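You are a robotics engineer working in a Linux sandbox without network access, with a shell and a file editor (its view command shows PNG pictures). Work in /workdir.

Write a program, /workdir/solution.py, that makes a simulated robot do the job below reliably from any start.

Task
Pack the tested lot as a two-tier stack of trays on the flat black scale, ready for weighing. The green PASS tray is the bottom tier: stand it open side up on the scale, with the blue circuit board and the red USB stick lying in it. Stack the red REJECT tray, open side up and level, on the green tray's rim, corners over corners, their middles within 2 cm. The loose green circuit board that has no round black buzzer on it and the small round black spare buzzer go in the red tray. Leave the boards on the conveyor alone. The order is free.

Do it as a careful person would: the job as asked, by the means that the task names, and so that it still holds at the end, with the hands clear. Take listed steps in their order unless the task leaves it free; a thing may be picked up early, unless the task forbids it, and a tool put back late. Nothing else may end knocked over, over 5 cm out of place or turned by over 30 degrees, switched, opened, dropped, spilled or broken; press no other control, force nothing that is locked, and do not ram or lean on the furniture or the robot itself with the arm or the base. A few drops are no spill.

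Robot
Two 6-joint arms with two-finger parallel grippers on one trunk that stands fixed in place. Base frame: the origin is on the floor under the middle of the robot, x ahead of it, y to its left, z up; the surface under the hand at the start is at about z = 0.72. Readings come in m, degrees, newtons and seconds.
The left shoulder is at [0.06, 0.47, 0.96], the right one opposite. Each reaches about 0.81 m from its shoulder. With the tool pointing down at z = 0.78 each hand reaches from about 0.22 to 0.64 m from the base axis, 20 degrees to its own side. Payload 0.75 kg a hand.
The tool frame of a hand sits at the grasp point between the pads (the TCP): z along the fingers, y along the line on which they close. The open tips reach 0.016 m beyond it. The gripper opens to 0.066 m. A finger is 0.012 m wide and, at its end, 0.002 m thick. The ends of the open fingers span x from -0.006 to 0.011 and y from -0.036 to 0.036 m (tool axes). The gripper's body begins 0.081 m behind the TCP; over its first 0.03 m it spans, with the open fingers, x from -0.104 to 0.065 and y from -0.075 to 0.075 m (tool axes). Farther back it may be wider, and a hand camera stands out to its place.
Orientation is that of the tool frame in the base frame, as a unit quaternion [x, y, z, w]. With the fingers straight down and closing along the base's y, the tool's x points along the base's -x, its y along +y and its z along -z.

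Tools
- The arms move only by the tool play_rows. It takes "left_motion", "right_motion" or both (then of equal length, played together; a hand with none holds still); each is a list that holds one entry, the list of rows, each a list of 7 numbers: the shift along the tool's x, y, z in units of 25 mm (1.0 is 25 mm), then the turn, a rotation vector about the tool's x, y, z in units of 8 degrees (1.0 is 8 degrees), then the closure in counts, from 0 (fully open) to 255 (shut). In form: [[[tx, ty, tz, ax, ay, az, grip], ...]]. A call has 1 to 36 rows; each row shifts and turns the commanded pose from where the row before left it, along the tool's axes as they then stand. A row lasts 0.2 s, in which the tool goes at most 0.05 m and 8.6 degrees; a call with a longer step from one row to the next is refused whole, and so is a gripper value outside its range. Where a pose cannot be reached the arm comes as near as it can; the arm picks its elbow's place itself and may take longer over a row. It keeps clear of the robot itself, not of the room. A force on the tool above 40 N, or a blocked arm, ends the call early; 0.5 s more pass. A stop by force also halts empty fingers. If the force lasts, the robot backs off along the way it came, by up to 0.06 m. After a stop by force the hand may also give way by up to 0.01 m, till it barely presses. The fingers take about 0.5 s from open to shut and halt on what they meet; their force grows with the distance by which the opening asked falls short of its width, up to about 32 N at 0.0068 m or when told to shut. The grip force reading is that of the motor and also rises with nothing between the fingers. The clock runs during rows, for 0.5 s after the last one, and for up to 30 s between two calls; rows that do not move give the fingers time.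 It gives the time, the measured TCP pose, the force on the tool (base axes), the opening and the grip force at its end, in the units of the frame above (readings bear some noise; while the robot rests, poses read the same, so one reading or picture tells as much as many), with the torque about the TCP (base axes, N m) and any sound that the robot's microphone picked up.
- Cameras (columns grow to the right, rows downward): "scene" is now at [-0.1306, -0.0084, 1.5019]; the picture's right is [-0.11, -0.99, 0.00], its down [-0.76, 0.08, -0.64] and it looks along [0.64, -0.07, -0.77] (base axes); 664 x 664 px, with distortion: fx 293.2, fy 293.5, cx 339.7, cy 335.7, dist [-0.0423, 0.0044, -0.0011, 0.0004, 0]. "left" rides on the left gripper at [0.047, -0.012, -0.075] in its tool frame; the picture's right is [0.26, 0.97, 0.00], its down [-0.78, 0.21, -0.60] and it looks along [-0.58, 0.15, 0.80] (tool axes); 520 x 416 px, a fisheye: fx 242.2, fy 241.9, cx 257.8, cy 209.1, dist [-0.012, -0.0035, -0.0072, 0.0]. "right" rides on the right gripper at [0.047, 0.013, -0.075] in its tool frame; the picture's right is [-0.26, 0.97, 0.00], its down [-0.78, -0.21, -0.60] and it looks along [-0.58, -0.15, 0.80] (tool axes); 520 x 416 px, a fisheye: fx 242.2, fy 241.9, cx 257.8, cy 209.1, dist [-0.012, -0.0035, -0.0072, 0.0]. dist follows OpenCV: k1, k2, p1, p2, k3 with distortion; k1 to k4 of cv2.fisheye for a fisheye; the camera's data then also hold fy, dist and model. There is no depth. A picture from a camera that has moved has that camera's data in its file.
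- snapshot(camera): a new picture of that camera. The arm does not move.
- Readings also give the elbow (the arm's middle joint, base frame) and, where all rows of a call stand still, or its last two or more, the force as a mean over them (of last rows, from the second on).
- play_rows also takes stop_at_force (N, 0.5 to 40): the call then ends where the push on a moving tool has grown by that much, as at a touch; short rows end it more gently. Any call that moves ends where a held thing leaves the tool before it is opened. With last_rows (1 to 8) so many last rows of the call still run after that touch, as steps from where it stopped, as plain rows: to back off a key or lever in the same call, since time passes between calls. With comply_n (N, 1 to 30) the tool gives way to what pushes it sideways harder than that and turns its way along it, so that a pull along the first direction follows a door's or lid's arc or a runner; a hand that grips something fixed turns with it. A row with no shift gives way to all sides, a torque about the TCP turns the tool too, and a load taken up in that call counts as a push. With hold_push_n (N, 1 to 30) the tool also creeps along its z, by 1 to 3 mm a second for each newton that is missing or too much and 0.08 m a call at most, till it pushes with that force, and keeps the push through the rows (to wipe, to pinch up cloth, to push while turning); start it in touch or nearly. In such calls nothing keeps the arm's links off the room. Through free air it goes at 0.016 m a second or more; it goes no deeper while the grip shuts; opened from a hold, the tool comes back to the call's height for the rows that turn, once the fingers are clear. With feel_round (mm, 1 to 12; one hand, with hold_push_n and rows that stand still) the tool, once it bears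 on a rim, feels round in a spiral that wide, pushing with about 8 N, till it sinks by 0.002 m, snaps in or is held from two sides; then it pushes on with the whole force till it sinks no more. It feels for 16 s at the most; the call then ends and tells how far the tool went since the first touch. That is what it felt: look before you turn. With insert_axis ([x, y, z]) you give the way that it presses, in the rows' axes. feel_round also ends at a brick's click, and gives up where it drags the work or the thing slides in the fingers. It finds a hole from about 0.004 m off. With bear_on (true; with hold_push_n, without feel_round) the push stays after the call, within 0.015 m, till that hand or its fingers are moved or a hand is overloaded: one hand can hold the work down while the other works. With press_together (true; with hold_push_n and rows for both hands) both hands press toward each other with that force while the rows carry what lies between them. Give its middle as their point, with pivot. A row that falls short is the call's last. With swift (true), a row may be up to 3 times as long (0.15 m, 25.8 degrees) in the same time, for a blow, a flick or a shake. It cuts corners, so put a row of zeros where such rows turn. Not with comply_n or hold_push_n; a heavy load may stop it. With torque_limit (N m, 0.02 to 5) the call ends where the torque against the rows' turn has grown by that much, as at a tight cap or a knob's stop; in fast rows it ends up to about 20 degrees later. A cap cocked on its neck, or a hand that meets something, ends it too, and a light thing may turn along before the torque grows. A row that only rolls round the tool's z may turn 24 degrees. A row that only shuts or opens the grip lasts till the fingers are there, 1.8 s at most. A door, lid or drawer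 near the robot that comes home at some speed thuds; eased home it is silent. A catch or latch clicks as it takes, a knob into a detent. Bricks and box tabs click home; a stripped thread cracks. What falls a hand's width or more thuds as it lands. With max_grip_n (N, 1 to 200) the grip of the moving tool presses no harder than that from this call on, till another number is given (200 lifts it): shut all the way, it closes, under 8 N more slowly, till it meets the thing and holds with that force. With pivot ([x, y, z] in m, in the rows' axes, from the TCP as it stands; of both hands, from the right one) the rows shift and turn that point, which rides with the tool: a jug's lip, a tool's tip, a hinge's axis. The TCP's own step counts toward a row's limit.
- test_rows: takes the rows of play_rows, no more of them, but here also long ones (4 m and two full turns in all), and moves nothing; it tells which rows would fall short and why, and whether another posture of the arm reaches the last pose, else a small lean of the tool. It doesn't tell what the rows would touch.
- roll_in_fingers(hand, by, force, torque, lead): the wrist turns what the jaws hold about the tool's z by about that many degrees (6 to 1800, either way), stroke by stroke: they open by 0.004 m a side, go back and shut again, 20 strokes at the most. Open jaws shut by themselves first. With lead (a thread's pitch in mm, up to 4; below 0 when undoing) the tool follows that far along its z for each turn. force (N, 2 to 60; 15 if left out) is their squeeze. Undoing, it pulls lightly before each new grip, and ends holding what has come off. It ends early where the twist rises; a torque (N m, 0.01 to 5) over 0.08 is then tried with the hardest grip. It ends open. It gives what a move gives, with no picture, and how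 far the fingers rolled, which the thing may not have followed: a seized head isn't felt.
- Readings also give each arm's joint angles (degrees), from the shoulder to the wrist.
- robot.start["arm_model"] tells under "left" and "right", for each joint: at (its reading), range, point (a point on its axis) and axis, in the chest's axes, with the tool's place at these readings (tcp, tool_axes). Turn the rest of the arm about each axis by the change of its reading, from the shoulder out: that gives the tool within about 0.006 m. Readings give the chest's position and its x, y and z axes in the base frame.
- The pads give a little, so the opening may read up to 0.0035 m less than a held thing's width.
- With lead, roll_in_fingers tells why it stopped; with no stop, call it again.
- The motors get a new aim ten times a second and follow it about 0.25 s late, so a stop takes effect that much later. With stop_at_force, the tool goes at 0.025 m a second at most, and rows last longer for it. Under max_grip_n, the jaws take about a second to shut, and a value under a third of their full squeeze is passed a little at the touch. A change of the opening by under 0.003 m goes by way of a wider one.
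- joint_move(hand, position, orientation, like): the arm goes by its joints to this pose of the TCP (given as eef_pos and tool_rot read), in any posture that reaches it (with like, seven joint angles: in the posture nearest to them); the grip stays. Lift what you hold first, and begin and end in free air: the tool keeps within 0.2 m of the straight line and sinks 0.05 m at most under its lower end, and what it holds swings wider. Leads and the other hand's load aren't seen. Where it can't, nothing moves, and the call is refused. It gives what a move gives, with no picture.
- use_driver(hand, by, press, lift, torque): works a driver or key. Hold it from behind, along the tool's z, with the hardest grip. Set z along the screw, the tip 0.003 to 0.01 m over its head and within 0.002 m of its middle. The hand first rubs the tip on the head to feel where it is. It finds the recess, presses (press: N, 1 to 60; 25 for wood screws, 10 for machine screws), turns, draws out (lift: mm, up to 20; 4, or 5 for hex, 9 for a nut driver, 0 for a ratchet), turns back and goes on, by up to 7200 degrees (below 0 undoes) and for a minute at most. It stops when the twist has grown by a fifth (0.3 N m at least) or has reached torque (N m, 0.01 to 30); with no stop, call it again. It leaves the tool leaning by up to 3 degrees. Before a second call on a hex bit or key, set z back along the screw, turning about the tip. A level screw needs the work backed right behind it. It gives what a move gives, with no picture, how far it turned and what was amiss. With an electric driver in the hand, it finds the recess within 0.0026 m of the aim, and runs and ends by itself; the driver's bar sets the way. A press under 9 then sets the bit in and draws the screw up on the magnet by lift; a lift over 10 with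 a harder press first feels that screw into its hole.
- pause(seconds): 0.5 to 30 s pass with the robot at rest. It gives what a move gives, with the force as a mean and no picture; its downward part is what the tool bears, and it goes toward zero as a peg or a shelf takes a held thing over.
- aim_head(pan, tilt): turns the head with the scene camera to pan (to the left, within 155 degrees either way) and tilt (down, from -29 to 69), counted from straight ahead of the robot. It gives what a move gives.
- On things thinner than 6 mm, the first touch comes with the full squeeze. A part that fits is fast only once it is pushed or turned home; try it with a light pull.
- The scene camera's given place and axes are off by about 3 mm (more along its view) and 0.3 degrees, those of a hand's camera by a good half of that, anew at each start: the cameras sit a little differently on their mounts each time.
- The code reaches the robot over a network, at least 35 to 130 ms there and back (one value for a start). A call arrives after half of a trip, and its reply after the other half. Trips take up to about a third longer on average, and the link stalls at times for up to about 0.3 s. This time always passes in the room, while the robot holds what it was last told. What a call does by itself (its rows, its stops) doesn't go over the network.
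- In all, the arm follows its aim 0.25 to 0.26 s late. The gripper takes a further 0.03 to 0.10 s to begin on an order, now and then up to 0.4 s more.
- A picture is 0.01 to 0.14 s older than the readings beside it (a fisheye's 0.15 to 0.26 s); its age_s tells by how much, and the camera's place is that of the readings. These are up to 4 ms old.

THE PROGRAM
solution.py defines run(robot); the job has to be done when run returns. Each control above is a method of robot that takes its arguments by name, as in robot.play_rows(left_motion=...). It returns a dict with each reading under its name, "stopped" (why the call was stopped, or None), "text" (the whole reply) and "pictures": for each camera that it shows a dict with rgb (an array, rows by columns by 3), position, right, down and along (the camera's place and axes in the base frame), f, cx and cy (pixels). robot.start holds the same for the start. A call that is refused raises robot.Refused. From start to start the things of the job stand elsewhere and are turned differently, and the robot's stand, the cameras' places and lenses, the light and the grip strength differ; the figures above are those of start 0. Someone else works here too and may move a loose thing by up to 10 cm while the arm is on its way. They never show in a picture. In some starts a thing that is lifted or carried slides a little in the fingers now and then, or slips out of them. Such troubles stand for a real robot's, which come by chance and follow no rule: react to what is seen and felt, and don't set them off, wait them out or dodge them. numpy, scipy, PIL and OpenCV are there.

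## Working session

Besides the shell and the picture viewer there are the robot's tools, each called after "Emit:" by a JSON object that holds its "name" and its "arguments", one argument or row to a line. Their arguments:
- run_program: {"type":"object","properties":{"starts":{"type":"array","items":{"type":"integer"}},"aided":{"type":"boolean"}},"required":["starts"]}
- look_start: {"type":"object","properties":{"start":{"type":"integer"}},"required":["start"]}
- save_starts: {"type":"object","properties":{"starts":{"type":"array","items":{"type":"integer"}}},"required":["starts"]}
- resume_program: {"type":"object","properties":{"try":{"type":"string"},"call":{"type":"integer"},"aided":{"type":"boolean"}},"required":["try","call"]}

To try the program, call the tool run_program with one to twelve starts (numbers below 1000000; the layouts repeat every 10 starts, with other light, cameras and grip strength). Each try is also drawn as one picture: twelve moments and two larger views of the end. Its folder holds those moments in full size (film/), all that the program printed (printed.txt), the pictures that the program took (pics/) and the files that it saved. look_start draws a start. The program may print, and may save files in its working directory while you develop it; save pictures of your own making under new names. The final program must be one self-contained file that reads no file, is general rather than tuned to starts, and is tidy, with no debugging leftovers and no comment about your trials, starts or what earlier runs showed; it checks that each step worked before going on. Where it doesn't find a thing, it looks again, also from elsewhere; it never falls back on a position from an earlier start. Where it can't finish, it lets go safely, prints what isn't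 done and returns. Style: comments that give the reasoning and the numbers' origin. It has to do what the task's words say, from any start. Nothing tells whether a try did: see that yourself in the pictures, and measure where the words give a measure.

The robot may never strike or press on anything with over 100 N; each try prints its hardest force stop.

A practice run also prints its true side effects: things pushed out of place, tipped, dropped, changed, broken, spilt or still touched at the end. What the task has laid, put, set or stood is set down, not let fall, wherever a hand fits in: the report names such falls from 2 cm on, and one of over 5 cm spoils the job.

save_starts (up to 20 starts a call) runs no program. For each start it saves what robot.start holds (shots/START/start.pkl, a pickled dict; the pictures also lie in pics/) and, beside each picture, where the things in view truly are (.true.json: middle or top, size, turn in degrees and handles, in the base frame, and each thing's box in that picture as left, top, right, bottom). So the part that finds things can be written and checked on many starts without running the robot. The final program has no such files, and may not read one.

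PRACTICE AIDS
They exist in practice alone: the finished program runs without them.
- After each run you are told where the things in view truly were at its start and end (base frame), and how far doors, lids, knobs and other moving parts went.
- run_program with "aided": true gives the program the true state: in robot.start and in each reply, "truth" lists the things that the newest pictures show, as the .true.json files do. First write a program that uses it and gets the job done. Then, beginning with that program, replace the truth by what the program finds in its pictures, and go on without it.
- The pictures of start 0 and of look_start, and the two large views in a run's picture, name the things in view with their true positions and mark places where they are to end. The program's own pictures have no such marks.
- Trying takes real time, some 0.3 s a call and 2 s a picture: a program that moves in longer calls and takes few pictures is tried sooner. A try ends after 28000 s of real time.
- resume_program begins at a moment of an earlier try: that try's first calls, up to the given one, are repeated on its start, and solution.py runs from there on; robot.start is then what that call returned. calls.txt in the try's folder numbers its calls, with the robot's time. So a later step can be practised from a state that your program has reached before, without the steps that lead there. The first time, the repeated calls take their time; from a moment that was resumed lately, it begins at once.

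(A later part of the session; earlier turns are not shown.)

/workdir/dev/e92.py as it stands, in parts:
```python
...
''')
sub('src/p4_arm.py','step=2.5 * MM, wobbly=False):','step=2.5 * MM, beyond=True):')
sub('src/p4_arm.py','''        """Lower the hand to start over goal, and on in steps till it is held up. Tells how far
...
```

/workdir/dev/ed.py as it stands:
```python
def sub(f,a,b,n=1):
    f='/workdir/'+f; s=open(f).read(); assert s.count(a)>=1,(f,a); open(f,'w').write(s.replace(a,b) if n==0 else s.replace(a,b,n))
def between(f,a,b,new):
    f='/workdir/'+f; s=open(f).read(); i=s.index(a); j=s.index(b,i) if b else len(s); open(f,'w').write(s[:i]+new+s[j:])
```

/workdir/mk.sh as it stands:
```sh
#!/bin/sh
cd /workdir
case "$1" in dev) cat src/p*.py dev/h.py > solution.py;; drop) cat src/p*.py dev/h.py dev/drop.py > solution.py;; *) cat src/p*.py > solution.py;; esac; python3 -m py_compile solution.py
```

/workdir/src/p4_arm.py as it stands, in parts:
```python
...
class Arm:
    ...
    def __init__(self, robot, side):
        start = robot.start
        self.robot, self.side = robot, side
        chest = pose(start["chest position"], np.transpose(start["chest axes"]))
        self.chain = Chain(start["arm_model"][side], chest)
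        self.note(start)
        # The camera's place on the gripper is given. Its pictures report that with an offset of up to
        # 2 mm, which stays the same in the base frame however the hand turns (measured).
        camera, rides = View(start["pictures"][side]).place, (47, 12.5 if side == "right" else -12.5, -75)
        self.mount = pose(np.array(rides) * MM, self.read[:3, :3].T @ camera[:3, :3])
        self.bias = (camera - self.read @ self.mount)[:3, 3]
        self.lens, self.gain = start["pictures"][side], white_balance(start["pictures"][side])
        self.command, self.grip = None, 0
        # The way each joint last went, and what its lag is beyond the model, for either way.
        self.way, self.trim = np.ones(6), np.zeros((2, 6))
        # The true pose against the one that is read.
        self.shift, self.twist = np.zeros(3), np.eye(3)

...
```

```bash
cd /workdir && for s in 160 164 169 179 11 10; do echo "=== $s"; grep "PLAN buzzer\|refit buzzer\|TROUBLE\|TRUE MOVE\|END\|STACKED\|SOUGHT\|SOUND" runs/045_start$s/log.txt | cut -c1-330 | head -40; done
```

```text
=== 160
[78] TRUE MOVE circuit board [-14. -54.   0.] tilt 0
[150] STACKED [ 1.1  0.  35.  -0.1  0. ] true [-1.  0. 35.  0.] tilt 0
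[152] PLAN buzzer right lean 14 [-2.9  0.  17.5] spot [41. 12.]
[159]   refit buzzer 1.00 24 [ 0.5 -1.  -1.2  0.4 -0.2  0. ] err [ 3.1 -5.8 -6.  11.   0.4]
[167]   refit buzzer 1.00 24 [ 0.3 -0.7 -5.6  0.2 -0.3  0. ] err [ 2.7 -6.2 -4.7 11.2  0.3]
[178]   refit buzzer 1.00 24 [ 3.4 -0.4 -6.3  0.2 -0.3  0. ] err [ 2.5 -6.5 -4.3 11.   0.4]
[181]   refit buzzer 0.80 4 [-1.  -2.1 -0.   0.   0.  -0. ] err [-3.9 -4.4  2.5 10.7  0.1]
[233] END cpu 72 t 436.8 | buzzer [-40.6 -16.6   4.   48. ] tilt 0 | green tray [  6.   4.  18. -88.] tilt 0 | USB stick [ 44.5  13.5   4.  -89. ] tilt 0 | blue board [-18.    0.6   4.   -1. ] tilt 0 | red tray [ 0.  0. 35.  0.] tilt 0 | green board [24.1  1.2  4.   0. ] tilt 0
=== 164
[6] PLAN buzzer right lean -14 [-4.8  0.  17. ] spot [-41. -12.]
[15]   refit buzzer 1.00 24 [-1.   2.3 -2.3  0.1  0.9  0. ] err [-4.5  9.4 -5.2 87.   0.9]
[25]   refit buzzer 1.00 24 [-1.1  1.3 -2.8 -0.   1.1  0. ] err [-4.8 10.2 -3.3 86.2  1.1]
[28]   refit buzzer 1.00 6 [-1.3  1.3 -1.5  0.3  0.2  0. ] err [-0.9 10.4 -2.4 83.5  0.4]
[44] TRUE MOVE reject tray [ 0. -3.  0.] tilt 0
[173] STACKED [ 0.4 -1.9 35.  -0.5  0. ] true [ 0.  2. 35. -1.] tilt 0
[210] END cpu 66 t 404.7 | buzzer [ 42.  15.   4. -53.] tilt 0 | green tray [ 12.  -3.  18. -90.] tilt 0 | USB stick [43.  7.  4. 90.] tilt 0 | blue board [-20.   0.   4.   0.] tilt 0 | red tray [ 0.  2. 35.  0.] tilt 0 | green board [-20.   0.   4.  -0.] tilt 0
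=== 169
[137] STACKED [ 0.9  0.7 35.  -0.1  0. ] true [-1. -1. 35.  0.] tilt 0
[139] PLAN buzzer right lean 14 [-0.  -2.9 17.5] spot [-41. -12.]
[146]   refit buzzer 1.00 24 [-2.   0.6  0.8 -0.2 -0.9  0. ] err [22.4  1.2 -2.6  0.   0.9]
[153]   refit buzzer 1.00 24 [-2.5 -1.3 -5.8 -0.1 -0.9 -0. ] err [21.5 -0.2  0.3  0.4  0.9]
[164]   refit buzzer 1.00 24 [ 1.5  5.3 -5.9 -0.2 -1.  -0. ] err [22.1 -0.3  0.2  0.5  1.1]
[167]   refit buzzer 0.50 3 [-1.7 -1.3  0.6 -0.  -0.   0. ] err None
[179] TRUE MOVE reject tray [2. 2. 0.] tilt 0
[201] TROUBLE a move was stopped in row 6 (left hand): the held thing left the tool; the commanded pose is now the measured one
[211] SOUGHT green board red tray [14.2  2.2 -1.  -0.1  0. ] true tilt 0 z [0.777, 0.789]
[212] END cpu 88 t 446.5 | buzzer [36. 14.  4. 82.] tilt 0 | green tray [ 12.  -2.  18. -90.] tilt 0 | USB stick [ 42.   3.   4. -89.] tilt 0 | blue board [-22.   0.   4.  -1.] tilt 0 | red tray [-2.  1. 35.  0.] tilt 0 | green board [-25.   2.   4.   2.] tilt 0
=== 179
[85] TROUBLE a move was stopped in row 13 (left hand): the held thing left the tool; the commanded pose is now the measured one
[96] SOUGHT blue board None [ 4.9 -4.4 -2.2 -1.6  8. ] true tilt 0 z [0.72, 0.733]
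[146] TROUBLE a move was stopped in row 13 (right hand): the held thing left the tool; the commanded pose is now the measured one
[155] SOUGHT red tray None [-0.3  4.  -0.1 -0.7  0.9] true tilt 0 z [0.72, 0.755]
[189] STACKED [ 1.7 -0.6 35.   0.7  0. ] true [-1.  0. 35.  1.] tilt 0
[191] PLAN buzzer right lean 14 [-0.  -2.9 17.5] spot [41. 12.]
[196] PLAN buzzer right lean 14 [-0.  -2.9 17.5] spot [41. 12.]
[202]   refit buzzer 1.00 24 [-1.1 -0.7  2.6 -0.3 -0.9  0. ] err [19.   2.   0.6  0.   1. ]
[211]   refit buzzer 1.00 19 [-6.9 -4.  -4.6 -0.  -0.6 -0. ] err [17.6  1.2  2.4  0.9  0.6]
[221]   refit buzzer 1.00 24 [-1.7  2.6 -5.  -0.2 -1.1 -0. ] err [18.8  1.2  2.6  0.8  1.1]
[224]   refit buzzer 0.57 4 [ 3.3 -1.3  0.6 -0.  -0.  -0. ] err [14.4 -2.3  8.8  4.8  1.1]
[271] END cpu 109 t 578.4 | buzzer [-35.3 -16.4   4.   83. ] tilt 0 | green tray [ 10.  -9.  18. -90.] tilt 0 | USB stick [ 40.   3.   4. -89.] tilt 0 | blue board [-21.   1.   4.  -0.] tilt 0 | red tray [-1.  0. 35.  1.] tilt 0 | green board [21.9 -3.4  4.  -1. ] tilt 0
=== 11
[69] TRUE MOVE pass tray [2. 3. 0.] tilt 0
[138] STACKED [ 1.9 -0.3 35.   0.7  0. ] true [ 0. -1. 35.  0.] tilt 0
[140] PLAN buzzer right lean 14 [-2.5  1.5 17.5] spot [-41.  12.]
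[147]   refit buzzer 1.00 24 [-1.1 -0.3  0.3 -0.2 -0.4 -0. ] err [  5.3   7.8  -3.2 -43.    0.4]
[157]   refit buzzer 1.00 24 [-1.   0.1 -2.6 -0.2 -0.7  0. ] err [  4.7   7.1  -1.6 -43.5   0.7]
[160]   refit buzzer 1.00 6 [ 0.1  2.5 -1.1 -0.1  0.  -0. ] err [  0.7   6.7   2.9 -42.4   0.5]
[213] END cpu 78 t 460.5 | buzzer [ 41. -10.   4.  73.] tilt 0 | green tray [ 15.   0.  18. -90.] tilt 0 | USB stick [ 43.  -6.   4. -90.] tilt 0 | blue board [-18.   3.   4.   0.] tilt 0 | red tray [ 0. -1. 35.  0.] tilt 0 | green board [-17.   0.   4.  -0.] tilt 0
=== 10
[74] TRUE MOVE pass tray [2. 2. 0.] tilt 0
[84] TRUE MOVE circuit board [-40.  63.   0.] tilt 0
[159] STACKED [ 1.  -0.1 35.   0.2  0. ] true [-1.  0. 35.  0.] tilt 0
[161] PLAN buzzer right lean 14 [-2.9  0.  17.5] spot [41. 12.]
[168]   refit buzzer 1.00 24 [ 3.  -1.8 -5.5  0.1 -0.6 -0. ] err [14.8 -4.9 -7.3 11.   0.6]
[177]   refit buzzer 1.00 24 [-2.7 -1.  -4.6  0.3 -0.4 -0. ] err [14.1 -5.  -6.2 11.3  0.5]
[188]   refit buzzer 1.00 24 [ 3.  -0.2 -4.5  0.1 -0.4 -0. ] err [14.2 -4.9 -6.2 11.2  0.4]
[191]   refit buzzer 1.00 7 [-0.3 -1.2 -0.5  0.  -0.  -0. ] err [ 7.5 -3.5 -1.5  3.4  0.4]
[245] END cpu 71 t 477.4 | buzzer [-41.5 -12.6   4.   55. ] tilt 0 | green tray [ 11.   1.  18. -88.] tilt 0 | USB stick [43.6 15.5  4.  87. ] tilt 0 | blue board [-20.    1.7   4.   -1. ] tilt 0 | red tray [-1.  0. 35.  0.] tilt 0 | green board [12.9 -4.5  4.   0. ] tilt 0
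```

```bash
cd /workdir/dev && python3 - <<'E'
from ed import sub
sub('src/p4_arm.py','''        # The camera's place on the gripper is given. Its pictures report that with an offset of up to
        # 2 mm, which stays the same in the base frame however the hand turns (measured).''','''        # The camera's place on the gripper is given, in mm. Its pictures report it with an offset of
        # up to 2.5 mm, which stays the same in the base frame however the hand turns (measured).''')
E
cd .. && ./mk.sh && cp solution.py dev/final_v4.py && wc -l solution.py && awk 'length>120' solution.py | wc -l && grep -n -i "open(\|pickle\|truth\|debug\|trial\|earlier run\|start [0-9]\|TODO\b" solution.py | grep -v "todo()" ; grep -n "print(" solution.py; python3 -m pyflakes solution.py 2>&1 | head
```

```text
1756 solution.py
0
993:    def todo(self):
1744:                print("Trying again, as %s." % trouble)
1756:        print("Not done: putting the %s %s the %s." % (thing.name, where, job.bench.homes[thing].name))
python3.13: No module named pyflakes
```

Emit:
{"name": "run_program", "arguments": {
  "starts": [41000,41111,41222,41333,41444,41555,41666,41777,41888,41999]
}}

```text
start 41000: the program ran to its end; ended at 451 s after 230 calls; force stops 0; side effects: none; picture: runs/046_start41000/film.png
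truly, at the start (base frame, m): pass tray middle [0.38, 0.102, 0.737], turned -90.0 degrees; kitchen scale pan top [0.428, -0.098, 0.738], turned -90.0 degrees; circuit board middle [0.546, 0.141, 0.727], turned -89.0 degrees; pass tray top [0.38, 0.102, 0.723], turned -90.0 degrees; usb stick middle [0.474, -0.226, 0.724], turned 5.0 degrees; reject tray middle [0.378, -0.402, 0.737], turned -90.0 degrees; circuit board without a buzzer middle [0.337, 0.368, 0.726], turned -82.0 degrees; reject tray top [0.378, -0.402, 0.723], turned -90.0 degrees; spare buzzer middle [0.612, -0.239, 0.725], turned -11.0 degrees; kitchen scale tare button middle [0.324, -0.153, 0.739], slid to -0.0 (shut 0.0, open 0.002); kitchen scale middle [0.41, -0.098, 0.729], turned -90.0 degrees; black stop button middle [0.6, 0.33, 0.779], slid to -0.0 (shut 0.0, open 0.005); number five board carrier middle [0.63, -0.048, 0.733], turned 0.0 degrees; green start button middle [0.6, 0.39, 0.779], slid to -0.0 (shut 0.0, open 0.005); red emergency stop middle [0.695, 0.335, 0.799], slid to 0.0 (shut 0.0, open 0.008); right switch lead middle [0.774, -0.233, 0.853]
truly, at the end (base frame, m): pass tray middle [0.422, -0.097, 0.755], turned -88.0 degrees; kitchen scale pan top [0.428, -0.098, 0.738], turned -90.0 degrees; pass tray top [0.422, -0.097, 0.741], turned -88.0 degrees; reject tray middle [0.422, -0.097, 0.79], turned 92.0 degrees; circuit board without a buzzer middle [0.423, -0.08, 0.783], turned 2.0 degrees; reject tray top [0.422, -0.097, 0.776], turned 92.0 degrees; spare buzzer middle [0.437, -0.138, 0.782], turned -38.0 degrees; kitchen scale tare button middle [0.324, -0.153, 0.739], slid to -0.0 (shut 0.0, open 0.002); station selector middle [0.6, 0.455, 0.784], turned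 to 60.0 degrees (shut 0.0, open 120.0); green start button middle [0.6, 0.39, 0.779], slid to -0.0 (shut 0.0, open 0.005); speed dial middle [0.6, 0.525, 0.784], turned to 60.0 degrees (shut 0.0, open 120.0); black stop button middle [0.6, 0.33, 0.779], slid to -0.0 (shut 0.0, open 0.005); direction switch middle [0.6, 0.595, 0.784], turned to 90.0 degrees (shut 0.0, open 90.0); kitchen scale middle [0.41, -0.098, 0.729], turned -90.0 degrees
truly, parts that move: kitchen scale tare button slides from 0 (shut) to 2 (open) mm: -0 at the start, -0 to -0 on the way, -0 at the end; black stop button slides from 0 (shut) to 5 (open) mm: -0 at the start, -0 to -0 on the way, -0 at the end; green start button slides from 0 (shut) to 5 (open) mm: -0 at the start, -0 to -0 on the way, -0 at the end; red emergency stop slides from 0 (shut) to 8 (open) mm: 0 at the start, 0 to 0 on the way, 0 at the end; station selector turns from 0 (shut) to 120 (open) degrees: 60 at the start, 60 to 60 on the way, 60 at the end; speed dial turns from 0 (shut) to 120 (open) degrees: 60 at the start, 60 to 60 on the way, 60 at the end; direction switch turns from 0 (shut) to 90 (open) degrees: 90 at the start, 90 to 90 on the way, 90 at the end; main switch turns from 0 (shut) to 90 (open) degrees: 90 at the start, 90 to 90 on the way, 90 at the end

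start 41111: the program ran to its end; ended at 540 s after 239 calls; force stops 0; side effects: none; picture: runs/046_start41111/film.png
truly, at the start (base frame, m): pass tray middle [0.354, 0.275, 0.737], turned -91.0 degrees; kitchen scale pan top [0.428, 0.056, 0.738], turned -90.0 degrees; circuit board middle [0.486, 0.192, 0.727], turned 86.0 degrees; pass tray top [0.354, 0.275, 0.723], turned -91.0 degrees; usb stick middle [0.46, -0.325, 0.724], turned -70.0 degrees; reject tray middle [0.35, -0.175, 0.737], turned -90.0 degrees; circuit board without a buzzer middle [0.341, 0.479, 0.726], turned 156.0 degrees; reject tray top [0.35, -0.175, 0.723], turned -90.0 degrees; spare buzzer middle [0.465, -0.251, 0.725], turned -47.0 degrees; kitchen scale tare button middle [0.324, 0.001, 0.739], slid to -0.0 (shut 0.0, open 0.002); kitchen scale middle [0.41, 0.056, 0.729], turned -90.0 degrees; black stop button middle [0.6, 0.33, 0.779], slid to -0.0 (shut 0.0, open 0.005); green start button middle [0.6, 0.39, 0.779], slid to -0.0 (shut 0.0, open 0.005); station selector middle [0.6, 0.455, 0.784], turned to 60.0 degrees (shut 0.0, open 120.0); red emergency stop middle [0.695, 0.335, 0.799], slid to 0.0 (shut 0.0, open 0.008); speed dial middle [0.6, 0.525, 0.784], turned to 60.0 degrees (shut 0.0, open 120.0)
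truly, at the end (base frame, m): pass tray middle [0.422, 0.056, 0.755], turned -91.0 degrees; kitchen scale pan top [0.428, 0.056, 0.738], turned -90.0 degrees; pass tray top [0.422, 0.056, 0.741], turned -91.0 degrees; usb stick middle [0.415, 0.012, 0.746], turned -1.0 degrees; reject tray middle [0.422, 0.057, 0.79], turned -91.0 degrees; circuit board without a buzzer middle [0.432, 0.078, 0.783], turned 179.0 degrees; reject tray top [0.422, 0.057, 0.776], turned -91.0 degrees; spare buzzer middle [0.579, 0.025, 0.725], turned -52.0 degrees; station selector middle [0.6, 0.455, 0.784], turned to 60.0 degrees (shut 0.0, open 120.0); green start button middle [0.6, 0.39, 0.779], slid to -0.0 (shut 0.0, open 0.005); speed dial middle [0.6, 0.525, 0.784], turned to 60.0 degrees (shut 0.0, open 120.0); black stop button middle [0.6, 0.33, 0.779], slid to -0.0 (shut 0.0, open 0.005); direction switch middle [0.6, 0.595, 0.784], turned to 90.0 degrees (shut 0.0, open 90.0)
truly, parts that move: kitchen scale tare button slides from 0 (shut) to 2 (open) mm: -0 at the start, -0 to -0 on the way, -0 at the end; black stop button slides from 0 (shut) to 5 (open) mm: -0 at the start, -0 to -0 on the way, -0 at the end; green start button slides from 0 (shut) to 5 (open) mm: -0 at the start, -0 to -0 on the way, -0 at the end; station selector turns from 0 (shut) to 120 (open) degrees: 60 at the start, 60 to 60 on the way, 60 at the end; red emergency stop slides from 0 (shut) to 8 (open) mm: 0 at the start, 0 to 0 on the way, 0 at the end; speed dial turns from 0 (shut) to 120 (open) degrees: 60 at the start, 60 to 60 on the way, 60 at the end; direction switch turns from 0 (shut) to 90 (open) degrees: 90 at the start, 90 to 90 on the way, 90 at the end; main switch turns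 from 0 (shut) to 90 (open) degrees: 90 at the start, 90 to 90 on the way, 90 at the end
Trying again, as a move was stopped in row 6 (right hand): the held thing left the tool; the commanded pose is now the measured one.
Trying again, as no arm can take the buzzer to the red tray.
Trying again, as no arm can take the buzzer to the red tray.
Trying again, as no arm can take the buzzer to the red tray.
Trying again, as no arm can take the buzzer to the red tray.
Trying again, as no arm can take the buzzer to the red tray.
Not done: putting the buzzer in the red tray.

start 41222: the program ran to its end; ended at 456 s after 233 calls; force stops 0; side effects: none; picture: runs/046_start41222/film.png
truly, at the start (base frame, m): pass tray middle [0.294, 0.134, 0.737], turned -89.0 degrees; kitchen scale pan top [0.378, -0.082, 0.738], turned -90.0 degrees; circuit board middle [0.457, 0.101, 0.727], turned 148.0 degrees; pass tray top [0.294, 0.134, 0.723], turned -89.0 degrees; usb stick middle [0.575, -0.283, 0.724], turned -105.0 degrees; reject tray middle [0.365, -0.406, 0.737], turned -90.0 degrees; circuit board without a buzzer middle [0.407, 0.346, 0.726], turned -90.0 degrees; reject tray top [0.365, -0.406, 0.723], turned -90.0 degrees; spare buzzer middle [0.565, -0.17, 0.725], turned -38.0 degrees; black stop button middle [0.55, 0.28, 0.779], slid to -0.0 (shut 0.0, open 0.005); right switch lead middle [0.724, -0.283, 0.853]; right cylinder cable middle [0.732, -0.241, 0.851]; right fibre loop middle [0.74, -0.34, 0.829]; green start button middle [0.55, 0.34, 0.779], slid to -0.0 (shut 0.0, open 0.005); right second amplifier lead middle [0.742, -0.434, 0.822]; right near clamp jaw middle [0.789, -0.265, 0.87], slid to 0.0003 (shut 0.0,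 open 0.06)
truly, at the end (base frame, m): pass tray middle [0.375, -0.079, 0.755], turned -90.0 degrees; kitchen scale pan top [0.378, -0.082, 0.738], turned -90.0 degrees; pass tray top [0.375, -0.079, 0.741], turned -90.0 degrees; reject tray middle [0.375, -0.078, 0.79], turned 90.0 degrees; circuit board without a buzzer middle [0.374, -0.057, 0.783], turned 179.0 degrees; reject tray top [0.375, -0.078, 0.776], turned 90.0 degrees; spare buzzer middle [0.391, -0.117, 0.782], turned -69.0 degrees; speed dial middle [0.55, 0.475, 0.784], turned to 60.0 degrees (shut 0.0, open 120.0); station selector middle [0.55, 0.405, 0.784], turned to 60.0 degrees (shut 0.0, open 120.0); kitchen scale tare button middle [0.274, -0.137, 0.739], slid to -0.0 (shut 0.0, open 0.002); direction switch middle [0.55, 0.545, 0.784], turned to 90.0 degrees (shut 0.0, open 90.0); green start button middle [0.55, 0.34, 0.779], slid to -0.0 (shut 0.0, open 0.005); black stop button middle [0.55, 0.28, 0.779], slid to -0.0 (shut 0.0, open 0.005); kitchen scale middle [0.36, -0.082, 0.729], turned -90.0 degrees; red emergency stop middle [0.645, 0.285, 0.799], slid to 0.0 (shut 0.0, open 0.008); blue spot switch middle [0.645, 0.615, 0.784], turned to 90.0 degrees (shut 0.0, open 90.0)
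truly, parts that move: black stop button slides from 0 (shut) to 5 (open) mm: -0 at the start, -0 to -0 on the way, -0 at the end; green start button slides from 0 (shut) to 5 (open) mm: -0 at the start, -0 to -0 on the way, -0 at the end; right near clamp jaw slides from 0 (shut) to 60 (open) mm: 0.3 at the start, 0.3 to 0.3 on the way, 0.3 at the end; speed dial turns from 0 (shut) to 120 (open) degrees: 60 at the start, 60 to 60 on the way, 60 at the end; station selector turns from 0 (shut) to 120 (open) degrees: 60 at the start, 60 to 60 on the way, 60 at the end; direction switch turns from 0 (shut) to 90 (open) degrees: 90 at the start, 90 to 90 on the way, 90 at the end; kitchen scale tare button slides from 0 (shut) to 2 (open) mm: -0 at the start, -0 to -0 on the way, -0 at the end; main switch turns from 0 (shut) to 90 (open) degrees: 90 at the start, 90 to 90 on the way, 90 at the end

start 41333: the program ran to its end; ended at 416 s after 218 calls; force stops 0; side effects: none; picture: runs/046_start41333/film.png
truly, at the start (base frame, m): pass tray middle [0.294, 0.219, 0.737], turned 76.0 degrees; kitchen scale pan top [0.378, 0.023, 0.738], turned -90.0 degrees; circuit board middle [0.45, 0.228, 0.727], turned 155.0 degrees; pass tray top [0.294, 0.219, 0.723], turned 76.0 degrees; usb stick middle [0.375, -0.301, 0.724], turned 65.0 degrees; reject tray middle [0.3, -0.158, 0.737], turned -90.0 degrees; circuit board without a buzzer middle [0.392, 0.421, 0.726], turned -134.0 degrees; reject tray top [0.3, -0.158, 0.723], turned -90.0 degrees; green start button middle [0.55, 0.34, 0.779], slid to -0.0 (shut 0.0, open 0.005); black stop button middle [0.55, 0.28, 0.779], slid to -0.0 (shut 0.0, open 0.005); station selector middle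 [0.55, 0.405, 0.784], turned to 60.0 degrees (shut 0.0, open 120.0); speed dial middle [0.55, 0.475, 0.784], turned to 60.0 degrees (shut 0.0, open 120.0); red emergency stop middle [0.645, 0.285, 0.799], slid to 0.0 (shut 0.0, open 0.008); kitchen scale tare button middle [0.274, -0.032, 0.739], slid to -0.0 (shut 0.0, open 0.002); direction switch middle [0.55, 0.545, 0.784], turned to 90.0 degrees (shut 0.0, open 90.0); kitchen scale middle [0.36, 0.023, 0.729], turned -90.0 degrees
truly, at the end (base frame, m): pass tray middle [0.372, 0.016, 0.755], turned 91.0 degrees; kitchen scale pan top [0.378, 0.023, 0.738], turned -90.0 degrees; pass tray top [0.372, 0.016, 0.741], turned 91.0 degrees; reject tray middle [0.372, 0.016, 0.79], turned -88.0 degrees; circuit board without a buzzer middle [0.376, 0.034, 0.783], turned -179.0 degrees; reject tray top [0.372, 0.016, 0.776], turned -88.0 degrees; spare buzzer middle [0.388, -0.026, 0.782], turned -10.0 degrees; speed dial middle [0.55, 0.475, 0.784], turned to 60.0 degrees (shut 0.0, open 120.0); station selector middle [0.55, 0.405, 0.784], turned to 60.0 degrees (shut 0.0, open 120.0); direction switch middle [0.55, 0.545, 0.784], turned to 90.0 degrees (shut 0.0, open 90.0); green start button middle [0.55, 0.34, 0.779], slid to -0.0 (shut 0.0, open 0.005); black stop button middle [0.55, 0.28, 0.779], slid to -0.0 (shut 0.0, open 0.005); kitchen scale tare button middle [0.274, -0.032, 0.739], slid to -0.0 (shut 0.0, open 0.002); red emergency stop middle [0.645, 0.285, 0.799], slid to 0.0 (shut 0.0, open 0.008); blue spot switch middle [0.645, 0.615, 0.784], turned to 90.0 degrees (shut 0.0, open 90.0)
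truly, parts that move: green start button slides from 0 (shut) to 5 (open) mm: -0 at the start, -0 to -0 on the way, -0 at the end; black stop button slides from 0 (shut) to 5 (open) mm: -0 at the start, -0 to -0 on the way, -0 at the end; station selector turns from 0 (shut) to 120 (open) degrees: 60 at the start, 60 to 60 on the way, 60 at the end; speed dial turns from 0 (shut) to 120 (open) degrees: 60 at the start, 60 to 60 on the way, 60 at the end; red emergency stop slides from 0 (shut) to 8 (open) mm: 0 at the start, 0 to 0 on the way, 0 at the end; kitchen scale tare button slides from 0 (shut) to 2 (open) mm: -0 at the start, -0 to -0 on the way, -0 at the end; direction switch turns from 0 (shut) to 90 (open) degrees: 90 at the start, 90 to 90 on the way, 90 at the end; main switch turns from 0 (shut) to 90 (open) degrees: 90 at the start, 90 to 90 on the way, 90 at the end

start 41444: the program ran to its end; ended at 540 s after 275 calls; force stops 0; side effects: none; picture: runs/046_start41444/film.png
truly, at the start (base frame, m): pass tray middle [0.38, 0.154, 0.737], turned -90.0 degrees; kitchen scale pan top [0.428, -0.046, 0.738], turned -90.0 degrees; circuit board middle [0.495, 0.171, 0.727], turned 0.0 degrees; pass tray top [0.38, 0.154, 0.723], turned -90.0 degrees; usb stick middle [0.571, -0.342, 0.724], turned 155.0 degrees; reject tray middle [0.36, -0.314, 0.737], turned -90.0 degrees; circuit board without a buzzer middle [0.414, 0.321, 0.726], turned 144.0 degrees; reject tray top [0.36, -0.314, 0.723], turned -90.0 degrees; spare buzzer middle [0.55, -0.109, 0.725], turned -87.0 degrees; kitchen scale tare button middle [0.324, -0.101, 0.739], slid to -0.0 (shut 0.0, open 0.002); kitchen scale middle [0.41, -0.046,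 0.729], turned -90.0 degrees; black stop button middle [0.6, 0.33, 0.779], slid to -0.0 (shut 0.0, open 0.005); number five board carrier middle [0.63, 0.004, 0.733], turned 0.0 degrees; green start button middle [0.6, 0.39, 0.779], slid to -0.0 (shut 0.0, open 0.005)
truly, at the end (base frame, m): pass tray middle [0.421, -0.048, 0.755], turned -91.0 degrees; kitchen scale pan top [0.428, -0.046, 0.738], turned -90.0 degrees; pass tray top [0.421, -0.048, 0.741], turned -91.0 degrees; reject tray middle [0.423, -0.046, 0.79], turned 89.0 degrees; circuit board without a buzzer middle [0.43, -0.066, 0.783], turned 178.0 degrees; reject tray top [0.423, -0.046, 0.776], turned 89.0 degrees; spare buzzer middle [0.41, -0.003, 0.782], turned 1.0 degrees; station selector middle [0.6, 0.455, 0.784], turned to 60.0 degrees (shut 0.0, open 120.0); green start button middle [0.6, 0.39, 0.779], slid to -0.0 (shut 0.0, open 0.005); kitchen scale tare button middle [0.324, -0.101, 0.739], slid to -0.0 (shut 0.0, open 0.002); speed dial middle [0.6, 0.525, 0.784], turned to 60.0 degrees (shut 0.0, open 120.0); black stop button middle [0.6, 0.33, 0.779], slid to -0.0 (shut 0.0, open 0.005); direction switch middle [0.6, 0.595, 0.784], turned to 90.0 degrees (shut 0.0, open 90.0); kitchen scale middle [0.41, -0.046, 0.729], turned -90.0 degrees; red emergency stop middle [0.695, 0.335, 0.799], slid to 0.0 (shut 0.0, open 0.008)
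truly, parts that move: kitchen scale tare button slides from 0 (shut) to 2 (open) mm: -0 at the start, -0 to -0 on the way, -0 at the end; black stop button slides from 0 (shut) to 5 (open) mm: -0 at the start, -0 to -0 on the way, -0 at the end; green start button slides from 0 (shut) to 5 (open) mm: -0 at the start, -0 to -0 on the way, -0 at the end; station selector turns from 0 (shut) to 120 (open) degrees: 60 at the start, 60 to 60 on the way, 60 at the end; speed dial turns from 0 (shut) to 120 (open) degrees: 60 at the start, 60 to 60 on the way, 60 at the end; direction switch turns from 0 (shut) to 90 (open) degrees: 90 at the start, 90 to 90 on the way, 90 at the end; right near clamp jaw slides from 0 (shut) to 60 (open) mm: 0.3 at the start, 0.3 to 0.3 on the way, 0.3 at the end; red emergency stop slides from 0 (shut) to 8 (open) mm: 0 at the start, 0 to 0 on the way, 0 at the end
Trying again, as a move was stopped in row 18 (left hand): the held thing left the tool; the commanded pose is now the measured one.

start 41555: the program ran to its end; ended at 490 s after 243 calls; force stops 0; side effects: none; picture: runs/046_start41555/film.png
truly, at the start (base frame, m): pass tray middle [0.304, 0.098, 0.737], turned -175.0 degrees; kitchen scale pan top [0.378, -0.09, 0.738], turned -90.0 degrees; circuit board middle [0.526, 0.157, 0.727], turned 90.0 degrees; pass tray top [0.304, 0.098, 0.723], turned -175.0 degrees; usb stick middle [0.496, -0.336, 0.724], turned -40.0 degrees; reject tray middle [0.331, -0.336, 0.737], turned -90.0 degrees; circuit board without a buzzer middle [0.305, 0.235, 0.726], turned -52.0 degrees; reject tray top [0.331, -0.336, 0.723], turned -90.0 degrees; spare buzzer middle [0.45, -0.24, 0.725], turned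 177.0 degrees; right switch lead middle [0.724, -0.233, 0.853]; right fibre loop middle [0.74, -0.29, 0.829]; right second amplifier lead middle [0.742, -0.384, 0.822]; right cylinder cable middle [0.732, -0.191, 0.851]; kitchen scale tare button middle [0.274, -0.145, 0.739], slid to -0.0 (shut 0.0, open 0.002); kitchen scale middle [0.36, -0.09, 0.729], turned -90.0 degrees; right near clamp jaw middle [0.789, -0.215, 0.87], slid to 0.0003 (shut 0.0, open 0.06)
truly, at the end (base frame, m): pass tray middle [0.369, -0.081, 0.755], turned 90.0 degrees; kitchen scale pan top [0.378, -0.09, 0.738], turned -90.0 degrees; pass tray top [0.369, -0.081, 0.741], turned 90.0 degrees; reject tray middle [0.368, -0.083, 0.79], turned -90.0 degrees; circuit board without a buzzer middle [0.367, -0.064, 0.783], turned -1.0 degrees; reject tray top [0.368, -0.083, 0.776], turned -90.0 degrees; spare buzzer middle [0.357, -0.122, 0.782], turned -152.0 degrees; station selector middle [0.55, 0.455, 0.784], turned to 60.0 degrees (shut 0.0, open 120.0); green start button middle [0.55, 0.39, 0.779], slid to -0.0 (shut 0.0, open 0.005); speed dial middle [0.55, 0.525, 0.784], turned to 60.0 degrees (shut 0.0, open 120.0); kitchen scale tare button middle [0.274, -0.145, 0.739], slid to -0.0 (shut 0.0, open 0.002); black stop button middle [0.55, 0.33, 0.779], slid to -0.0 (shut 0.0, open 0.005); direction switch middle [0.55, 0.595, 0.784], turned to 90.0 degrees (shut 0.0, open 90.0); kitchen scale middle [0.36, -0.09, 0.729], turned -90.0 degrees; main switch middle [0.55, 0.665, 0.784], turned to 90.0 degrees (shut 0.0, open 90.0); red emergency stop middle [0.645, 0.335, 0.799], slid to 0.0 (shut 0.0, open 0.008)
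truly, parts that move: kitchen scale tare button slides from 0 (shut) to 2 (open) mm: -0 at the start, -0 to -0 on the way, -0 at the end; right near clamp jaw slides from 0 (shut) to 60 (open) mm: 0.3 at the start, 0.3 to 0.3 on the way, 0.3 at the end; station selector turns from 0 (shut) to 120 (open) degrees: 60 at the start, 60 to 60 on the way, 60 at the end; green start button slides from 0 (shut) to 5 (open) mm: -0 at the start, -0 to -0 on the way, -0 at the end; speed dial turns from 0 (shut) to 120 (open) degrees: 60 at the start, 60 to 60 on the way, 60 at the end; black stop button slides from 0 (shut) to 5 (open) mm: -0 at the start, -0 to -0 on the way, -0 at the end; direction switch turns from 0 (shut) to 90 (open) degrees: 90 at the start, 90 to 90 on the way, 90 at the end; red emergency stop slides from 0 (shut) to 8 (open) mm: 0 at the start, 0 to 0 on the way, 0 at the end

start 41666: the program ran to its end; ended at 510 s after 267 calls; force stops 0; side effects: none; picture: runs/046_start41666/film.png
truly, at the start (base frame, m): pass tray middle [0.383, 0.231, 0.737], turned 100.0 degrees; kitchen scale pan top [0.428, 0.041, 0.738], turned -90.0 degrees; circuit board middle [0.546, 0.221, 0.727], turned 145.0 degrees; pass tray top [0.383, 0.231, 0.723], turned 100.0 degrees; usb stick middle [0.52, -0.351, 0.724], turned -8.0 degrees; reject tray middle [0.377, -0.272, 0.737], turned -90.0 degrees; circuit board without a buzzer middle [0.473, 0.396, 0.726], turned -7.0 degrees; reject tray top [0.377, -0.272, 0.723], turned -90.0 degrees; spare buzzer middle [0.526, -0.144, 0.725], turned 100.0 degrees; kitchen scale tare button middle [0.324, -0.014, 0.739], slid to -0.0 (shut 0.0, open 0.002); kitchen scale middle [0.41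, 0.041, 0.729], turned -90.0 degrees; black stop button middle [0.6, 0.33, 0.779], slid to -0.0 (shut 0.0, open 0.005); green start button middle [0.6, 0.39, 0.779], slid to -0.0 (shut 0.0, open 0.005); station selector middle [0.6, 0.455, 0.784], turned to 60.0 degrees (shut 0.0, open 120.0); red emergency stop middle [0.695, 0.335, 0.799], slid to 0.0 (shut 0.0, open 0.008); number five board carrier middle [0.63, 0.091, 0.733], turned 0.0 degrees
truly, at the end (base frame, m): pass tray middle [0.426, 0.034, 0.755], turned 89.0 degrees; kitchen scale pan top [0.428, 0.041, 0.738], turned -90.0 degrees; pass tray top [0.426, 0.034, 0.741], turned 89.0 degrees; reject tray middle [0.426, 0.033, 0.79], turned -90.0 degrees; circuit board without a buzzer middle [0.43, 0.053, 0.783], turned 0.0 degrees; reject tray top [0.426, 0.033, 0.776], turned -90.0 degrees; spare buzzer middle [0.415, -0.009, 0.782], turned 131.0 degrees; station selector middle [0.6, 0.455, 0.784], turned to 60.0 degrees (shut 0.0, open 120.0); green start button middle [0.6, 0.39, 0.779], slid to -0.0 (shut 0.0, open 0.005); speed dial middle [0.6, 0.525, 0.784], turned to 60.0 degrees (shut 0.0, open 120.0); black stop button middle [0.6, 0.33, 0.779], slid to -0.0 (shut 0.0, open 0.005); direction switch middle [0.6, 0.595, 0.784], turned to 90.0 degrees (shut 0.0, open 90.0); red emergency stop middle [0.695, 0.335, 0.799], slid to 0.0 (shut 0.0, open 0.008); kitchen scale tare button middle [0.324, -0.014, 0.739], slid to -0.0 (shut 0.0, open 0.002)
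truly, parts that move: kitchen scale tare button slides from 0 (shut) to 2 (open) mm: -0 at the start, -0 to -0 on the way, -0 at the end; black stop button slides from 0 (shut) to 5 (open) mm: -0 at the start, -0 to -0 on the way, -0 at the end; green start button slides from 0 (shut) to 5 (open) mm: -0 at the start, -0 to -0 on the way, -0 at the end; station selector turns from 0 (shut) to 120 (open) degrees: 60 at the start, 60 to 60 on the way, 60 at the end; red emergency stop slides from 0 (shut) to 8 (open) mm: 0 at the start, 0 to 0 on the way, 0 at the end; speed dial turns from 0 (shut) to 120 (open) degrees: 60 at the start, 60 to 60 on the way, 60 at the end; direction switch turns from 0 (shut) to 90 (open) degrees: 90 at the start, 90 to 90 on the way, 90 at the end; main switch turns from 0 (shut) to 90 (open) degrees: 90 at the start, 90 to 90 on the way, 90 at the end

start 41777: the program ran to its end; ended at 449 s after 227 calls; force stops 0; side effects: none; picture: runs/046_start41777/film.png
truly, at the start (base frame, m): pass tray middle [0.363, 0.213, 0.737], turned -174.0 degrees; kitchen scale pan top [0.378, -0.116, 0.738], turned -90.0 degrees; circuit board middle [0.468, 0.099, 0.727], turned 90.0 degrees; pass tray top [0.363, 0.213, 0.723], turned -174.0 degrees; usb stick middle [0.514, -0.249, 0.724], turned -29.0 degrees; reject tray middle [0.346, -0.367, 0.737], turned -90.0 degrees; circuit board without a buzzer middle [0.368, 0.357, 0.726], turned 174.0 degrees; reject tray top [0.346, -0.367, 0.723], turned -90.0 degrees; spare buzzer middle [0.462, -0.26, 0.725], turned 29.0 degrees; kitchen scale middle [0.36, -0.116, 0.729], turned -90.0 degrees; kitchen scale tare button middle [0.274, -0.171, 0.739], slid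 to -0.0 (shut 0.0, open 0.002); black stop button middle [0.55, 0.28, 0.779], slid to -0.0 (shut 0.0, open 0.005); green start button middle [0.55, 0.34, 0.779], slid to -0.0 (shut 0.0, open 0.005); station selector middle [0.55, 0.405, 0.784], turned to 60.0 degrees (shut 0.0, open 120.0); red emergency stop middle [0.645, 0.285, 0.799], slid to 0.0 (shut 0.0, open 0.008); number five board carrier middle [0.58, -0.066, 0.733], turned 0.0 degrees
truly, at the end (base frame, m): pass tray middle [0.376, -0.116, 0.755], turned 89.0 degrees; kitchen scale pan top [0.378, -0.116, 0.738], turned -90.0 degrees; pass tray top [0.376, -0.116, 0.741], turned 89.0 degrees; reject tray middle [0.376, -0.115, 0.79], turned 89.0 degrees; circuit board without a buzzer middle [0.377, -0.094, 0.783], turned 179.0 degrees; reject tray top [0.376, -0.115, 0.776], turned 89.0 degrees; spare buzzer middle [0.364, -0.154, 0.782], turned 59.0 degrees; kitchen scale tare button middle [0.274, -0.171, 0.739], slid to -0.0 (shut 0.0, open 0.002); station selector middle [0.55, 0.405, 0.784], turned to 60.0 degrees (shut 0.0, open 120.0); speed dial middle [0.55, 0.475, 0.784], turned to 60.0 degrees (shut 0.0, open 120.0); green start button middle [0.55, 0.34, 0.779], slid to -0.0 (shut 0.0, open 0.005); direction switch middle [0.55, 0.545, 0.784], turned to 90.0 degrees (shut 0.0, open 90.0); black stop button middle [0.55, 0.28, 0.779], slid to -0.0 (shut 0.0, open 0.005); kitchen scale middle [0.36, -0.116, 0.729], turned -90.0 degrees; red emergency stop middle [0.645, 0.285, 0.799], slid to 0.0 (shut 0.0, open 0.008); blue spot switch middle [0.645, 0.615, 0.784], turned to 90.0 degrees (shut 0.0, open 90.0)
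truly, parts that move: kitchen scale tare button slides from 0 (shut) to 2 (open) mm: -0 at the start, -0 to -0 on the way, -0 at the end; black stop button slides from 0 (shut) to 5 (open) mm: -0 at the start, -0 to -0 on the way, -0 at the end; green start button slides from 0 (shut) to 5 (open) mm: -0 at the start, -0 to -0 on the way, -0 at the end; station selector turns from 0 (shut) to 120 (open) degrees: 60 at the start, 60 to 60 on the way, 60 at the end; red emergency stop slides from 0 (shut) to 8 (open) mm: 0 at the start, 0 to 0 on the way, 0 at the end; speed dial turns from 0 (shut) to 120 (open) degrees: 60 at the start, 60 to 60 on the way, 60 at the end; direction switch turns from 0 (shut) to 90 (open) degrees: 90 at the start, 90 to 90 on the way, 90 at the end; main switch turns from 0 (shut) to 90 (open) degrees: 90 at the start, 90 to 90 on the way, 90 at the end

start 41888: the program ran to its end; ended at 537 s after 277 calls; force stops 0; side effects: none; picture: runs/046_start41888/film.png
truly, at the start (base frame, m): pass tray middle [0.298, 0.158, 0.737], turned 100.0 degrees; kitchen scale pan top [0.407, -0.05, 0.738], turned -90.0 degrees; circuit board middle [0.483, 0.155, 0.727], turned 113.0 degrees; pass tray top [0.298, 0.158, 0.723], turned 100.0 degrees; usb stick middle [0.465, -0.292, 0.724], turned -174.0 degrees; reject tray middle [0.299, -0.365, 0.737], turned -90.0 degrees; circuit board without a buzzer middle [0.455, 0.359, 0.726], turned -85.0 degrees; reject tray top [0.299, -0.365, 0.723], turned -90.0 degrees; spare buzzer middle [0.537, -0.135, 0.725], turned 171.0 degrees; kitchen scale tare button middle [0.303, -0.105, 0.739], slid to -0.0 (shut 0.0, open 0.002); kitchen scale middle [0.389,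 -0.05, 0.729], turned -90.0 degrees; number five board carrier middle [0.609, 0.0, 0.733], turned 0.0 degrees; right cylinder cable middle [0.732, -0.241, 0.851]; black stop button middle [0.55, 0.28, 0.779], slid to -0.0 (shut 0.0, open 0.005); right switch lead middle [0.724, -0.283, 0.853]; right amplifier lead middle [0.736, -0.107, 0.814]
truly, at the end (base frame, m): pass tray middle [0.393, -0.051, 0.755], turned 88.0 degrees; kitchen scale pan top [0.407, -0.05, 0.738], turned -90.0 degrees; pass tray top [0.393, -0.051, 0.741], turned 88.0 degrees; reject tray middle [0.393, -0.054, 0.79], turned 88.0 degrees; circuit board without a buzzer middle [0.396, -0.035, 0.783], turned 178.0 degrees; reject tray top [0.393, -0.054, 0.776], turned 88.0 degrees; spare buzzer middle [0.402, -0.096, 0.782], turned 170.0 degrees; speed dial middle [0.55, 0.475, 0.784], turned to 60.0 degrees (shut 0.0, open 120.0); station selector middle [0.55, 0.405, 0.784], turned to 60.0 degrees (shut 0.0, open 120.0); direction switch middle [0.55, 0.545, 0.784], turned to 90.0 degrees (shut 0.0, open 90.0); green start button middle [0.55, 0.34, 0.779], slid to -0.0 (shut 0.0, open 0.005); black stop button middle [0.55, 0.28, 0.779], slid to -0.0 (shut 0.0, open 0.005); kitchen scale tare button middle [0.303, -0.105, 0.739], slid to -0.0 (shut 0.0, open 0.002); red emergency stop middle [0.645, 0.285, 0.799], slid to 0.0 (shut 0.0, open 0.008); blue spot switch middle [0.645, 0.615, 0.784], turned to 90.0 degrees (shut 0.0, open 90.0); kitchen scale middle [0.389, -0.05, 0.729], turned -90.0 degrees
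truly, parts that move: kitchen scale tare button slides from 0 (shut) to 2 (open) mm: -0 at the start, -0 to -0 on the way, -0 at the end; black stop button slides from 0 (shut) to 5 (open) mm: -0 at the start, -0 to -0 on the way, -0 at the end; station selector turns from 0 (shut) to 120 (open) degrees: 60 at the start, 60 to 60 on the way, 60 at the end; speed dial turns from 0 (shut) to 120 (open) degrees: 60 at the start, 60 to 60 on the way, 60 at the end; green start button slides from 0 (shut) to 5 (open) mm: -0 at the start, -0 to -0 on the way, -0 at the end; direction switch turns from 0 (shut) to 90 (open) degrees: 90 at the start, 90 to 90 on the way, 90 at the end; main switch turns from 0 (shut) to 90 (open) degrees: 90 at the start, 90 to 90 on the way, 90 at the end; red emergency stop slides from 0 (shut) to 8 (open) mm: 0 at the start, 0 to 0 on the way, 0 at the end
Trying again, as the fingers do not get round the buzzer.

start 41999: the program ran to its end; ended at 442 s after 224 calls; force stops 0; side effects: none; picture: runs/046_start41999/film.png
truly, at the start (base frame, m): pass tray middle [0.347, 0.221, 0.737], turned -107.0 degrees; kitchen scale pan top [0.395, 0.0, 0.738], turned -90.0 degrees; circuit board middle [0.597, 0.196, 0.727], turned -130.0 degrees; pass tray top [0.347, 0.221, 0.723], turned -107.0 degrees; usb stick middle [0.568, -0.347, 0.724], turned 168.0 degrees; reject tray middle [0.36, -0.296, 0.737], turned -90.0 degrees; circuit board without a buzzer middle [0.477, 0.331, 0.726], turned 7.0 degrees; reject tray top [0.36, -0.296, 0.723], turned -90.0 degrees; spare buzzer middle [0.401, -0.111, 0.725], turned 0.0 degrees; kitchen scale tare button middle [0.291, -0.055, 0.739], slid to -0.0 (shut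 0.0, open 0.002); kitchen scale middle [0.377, 0.0, 0.729], turned -90.0 degrees; black stop button middle [0.6, 0.33, 0.779], slid to -0.0 (shut 0.0, open 0.005); number five board carrier middle [0.597, 0.05, 0.733], turned 0.0 degrees; green start button middle [0.6, 0.39, 0.779], slid to -0.0 (shut 0.0, open 0.005); right switch lead middle [0.774, -0.233, 0.853]; right cylinder cable middle [0.782, -0.191, 0.851]
truly, at the end (base frame, m): pass tray middle [0.388, -0.005, 0.755], turned -91.0 degrees; kitchen scale pan top [0.395, 0.0, 0.738], turned -90.0 degrees; pass tray top [0.388, -0.005, 0.741], turned -91.0 degrees; reject tray middle [0.389, -0.004, 0.79], turned -91.0 degrees; circuit board without a buzzer middle [0.39, 0.018, 0.783], turned -1.0 degrees; reject tray top [0.389, -0.004, 0.776], turned -91.0 degrees; spare buzzer middle [0.407, -0.041, 0.782], turned -7.0 degrees; station selector middle [0.6, 0.455, 0.784], turned to 60.0 degrees (shut 0.0, open 120.0); green start button middle [0.6, 0.39, 0.779], slid to -0.0 (shut 0.0, open 0.005); speed dial middle [0.6, 0.525, 0.784], turned to 60.0 degrees (shut 0.0, open 120.0); black stop button middle [0.6, 0.33, 0.779], slid to -0.0 (shut 0.0, open 0.005); direction switch middle [0.6, 0.595, 0.784], turned to 90.0 degrees (shut 0.0, open 90.0); kitchen scale tare button middle [0.291, -0.055, 0.739], slid to -0.0 (shut 0.0, open 0.002)
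truly, parts that move: kitchen scale tare button slides from 0 (shut) to 2 (open) mm: -0 at the start, -0 to -0 on the way, -0 at the end; black stop button slides from 0 (shut) to 5 (open) mm: -0 at the start, -0 to -0 on the way, -0 at the end; green start button slides from 0 (shut) to 5 (open) mm: -0 at the start, -0 to -0 on the way, -0 at the end; station selector turns from 0 (shut) to 120 (open) degrees: 60 at the start, 60 to 60 on the way, 60 at the end; speed dial turns from 0 (shut) to 120 (open) degrees: 60 at the start, 60 to 60 on the way, 60 at the end; direction switch turns from 0 (shut) to 90 (open) degrees: 90 at the start, 90 to 90 on the way, 90 at the end; main switch turns from 0 (shut) to 90 (open) degrees: 90 at the start, 90 to 90 on the way, 90 at the end; red emergency stop slides from 0 (shut) to 8 (open) mm: 0 at the start, 0 to 0 on the way, 0 at the end
```

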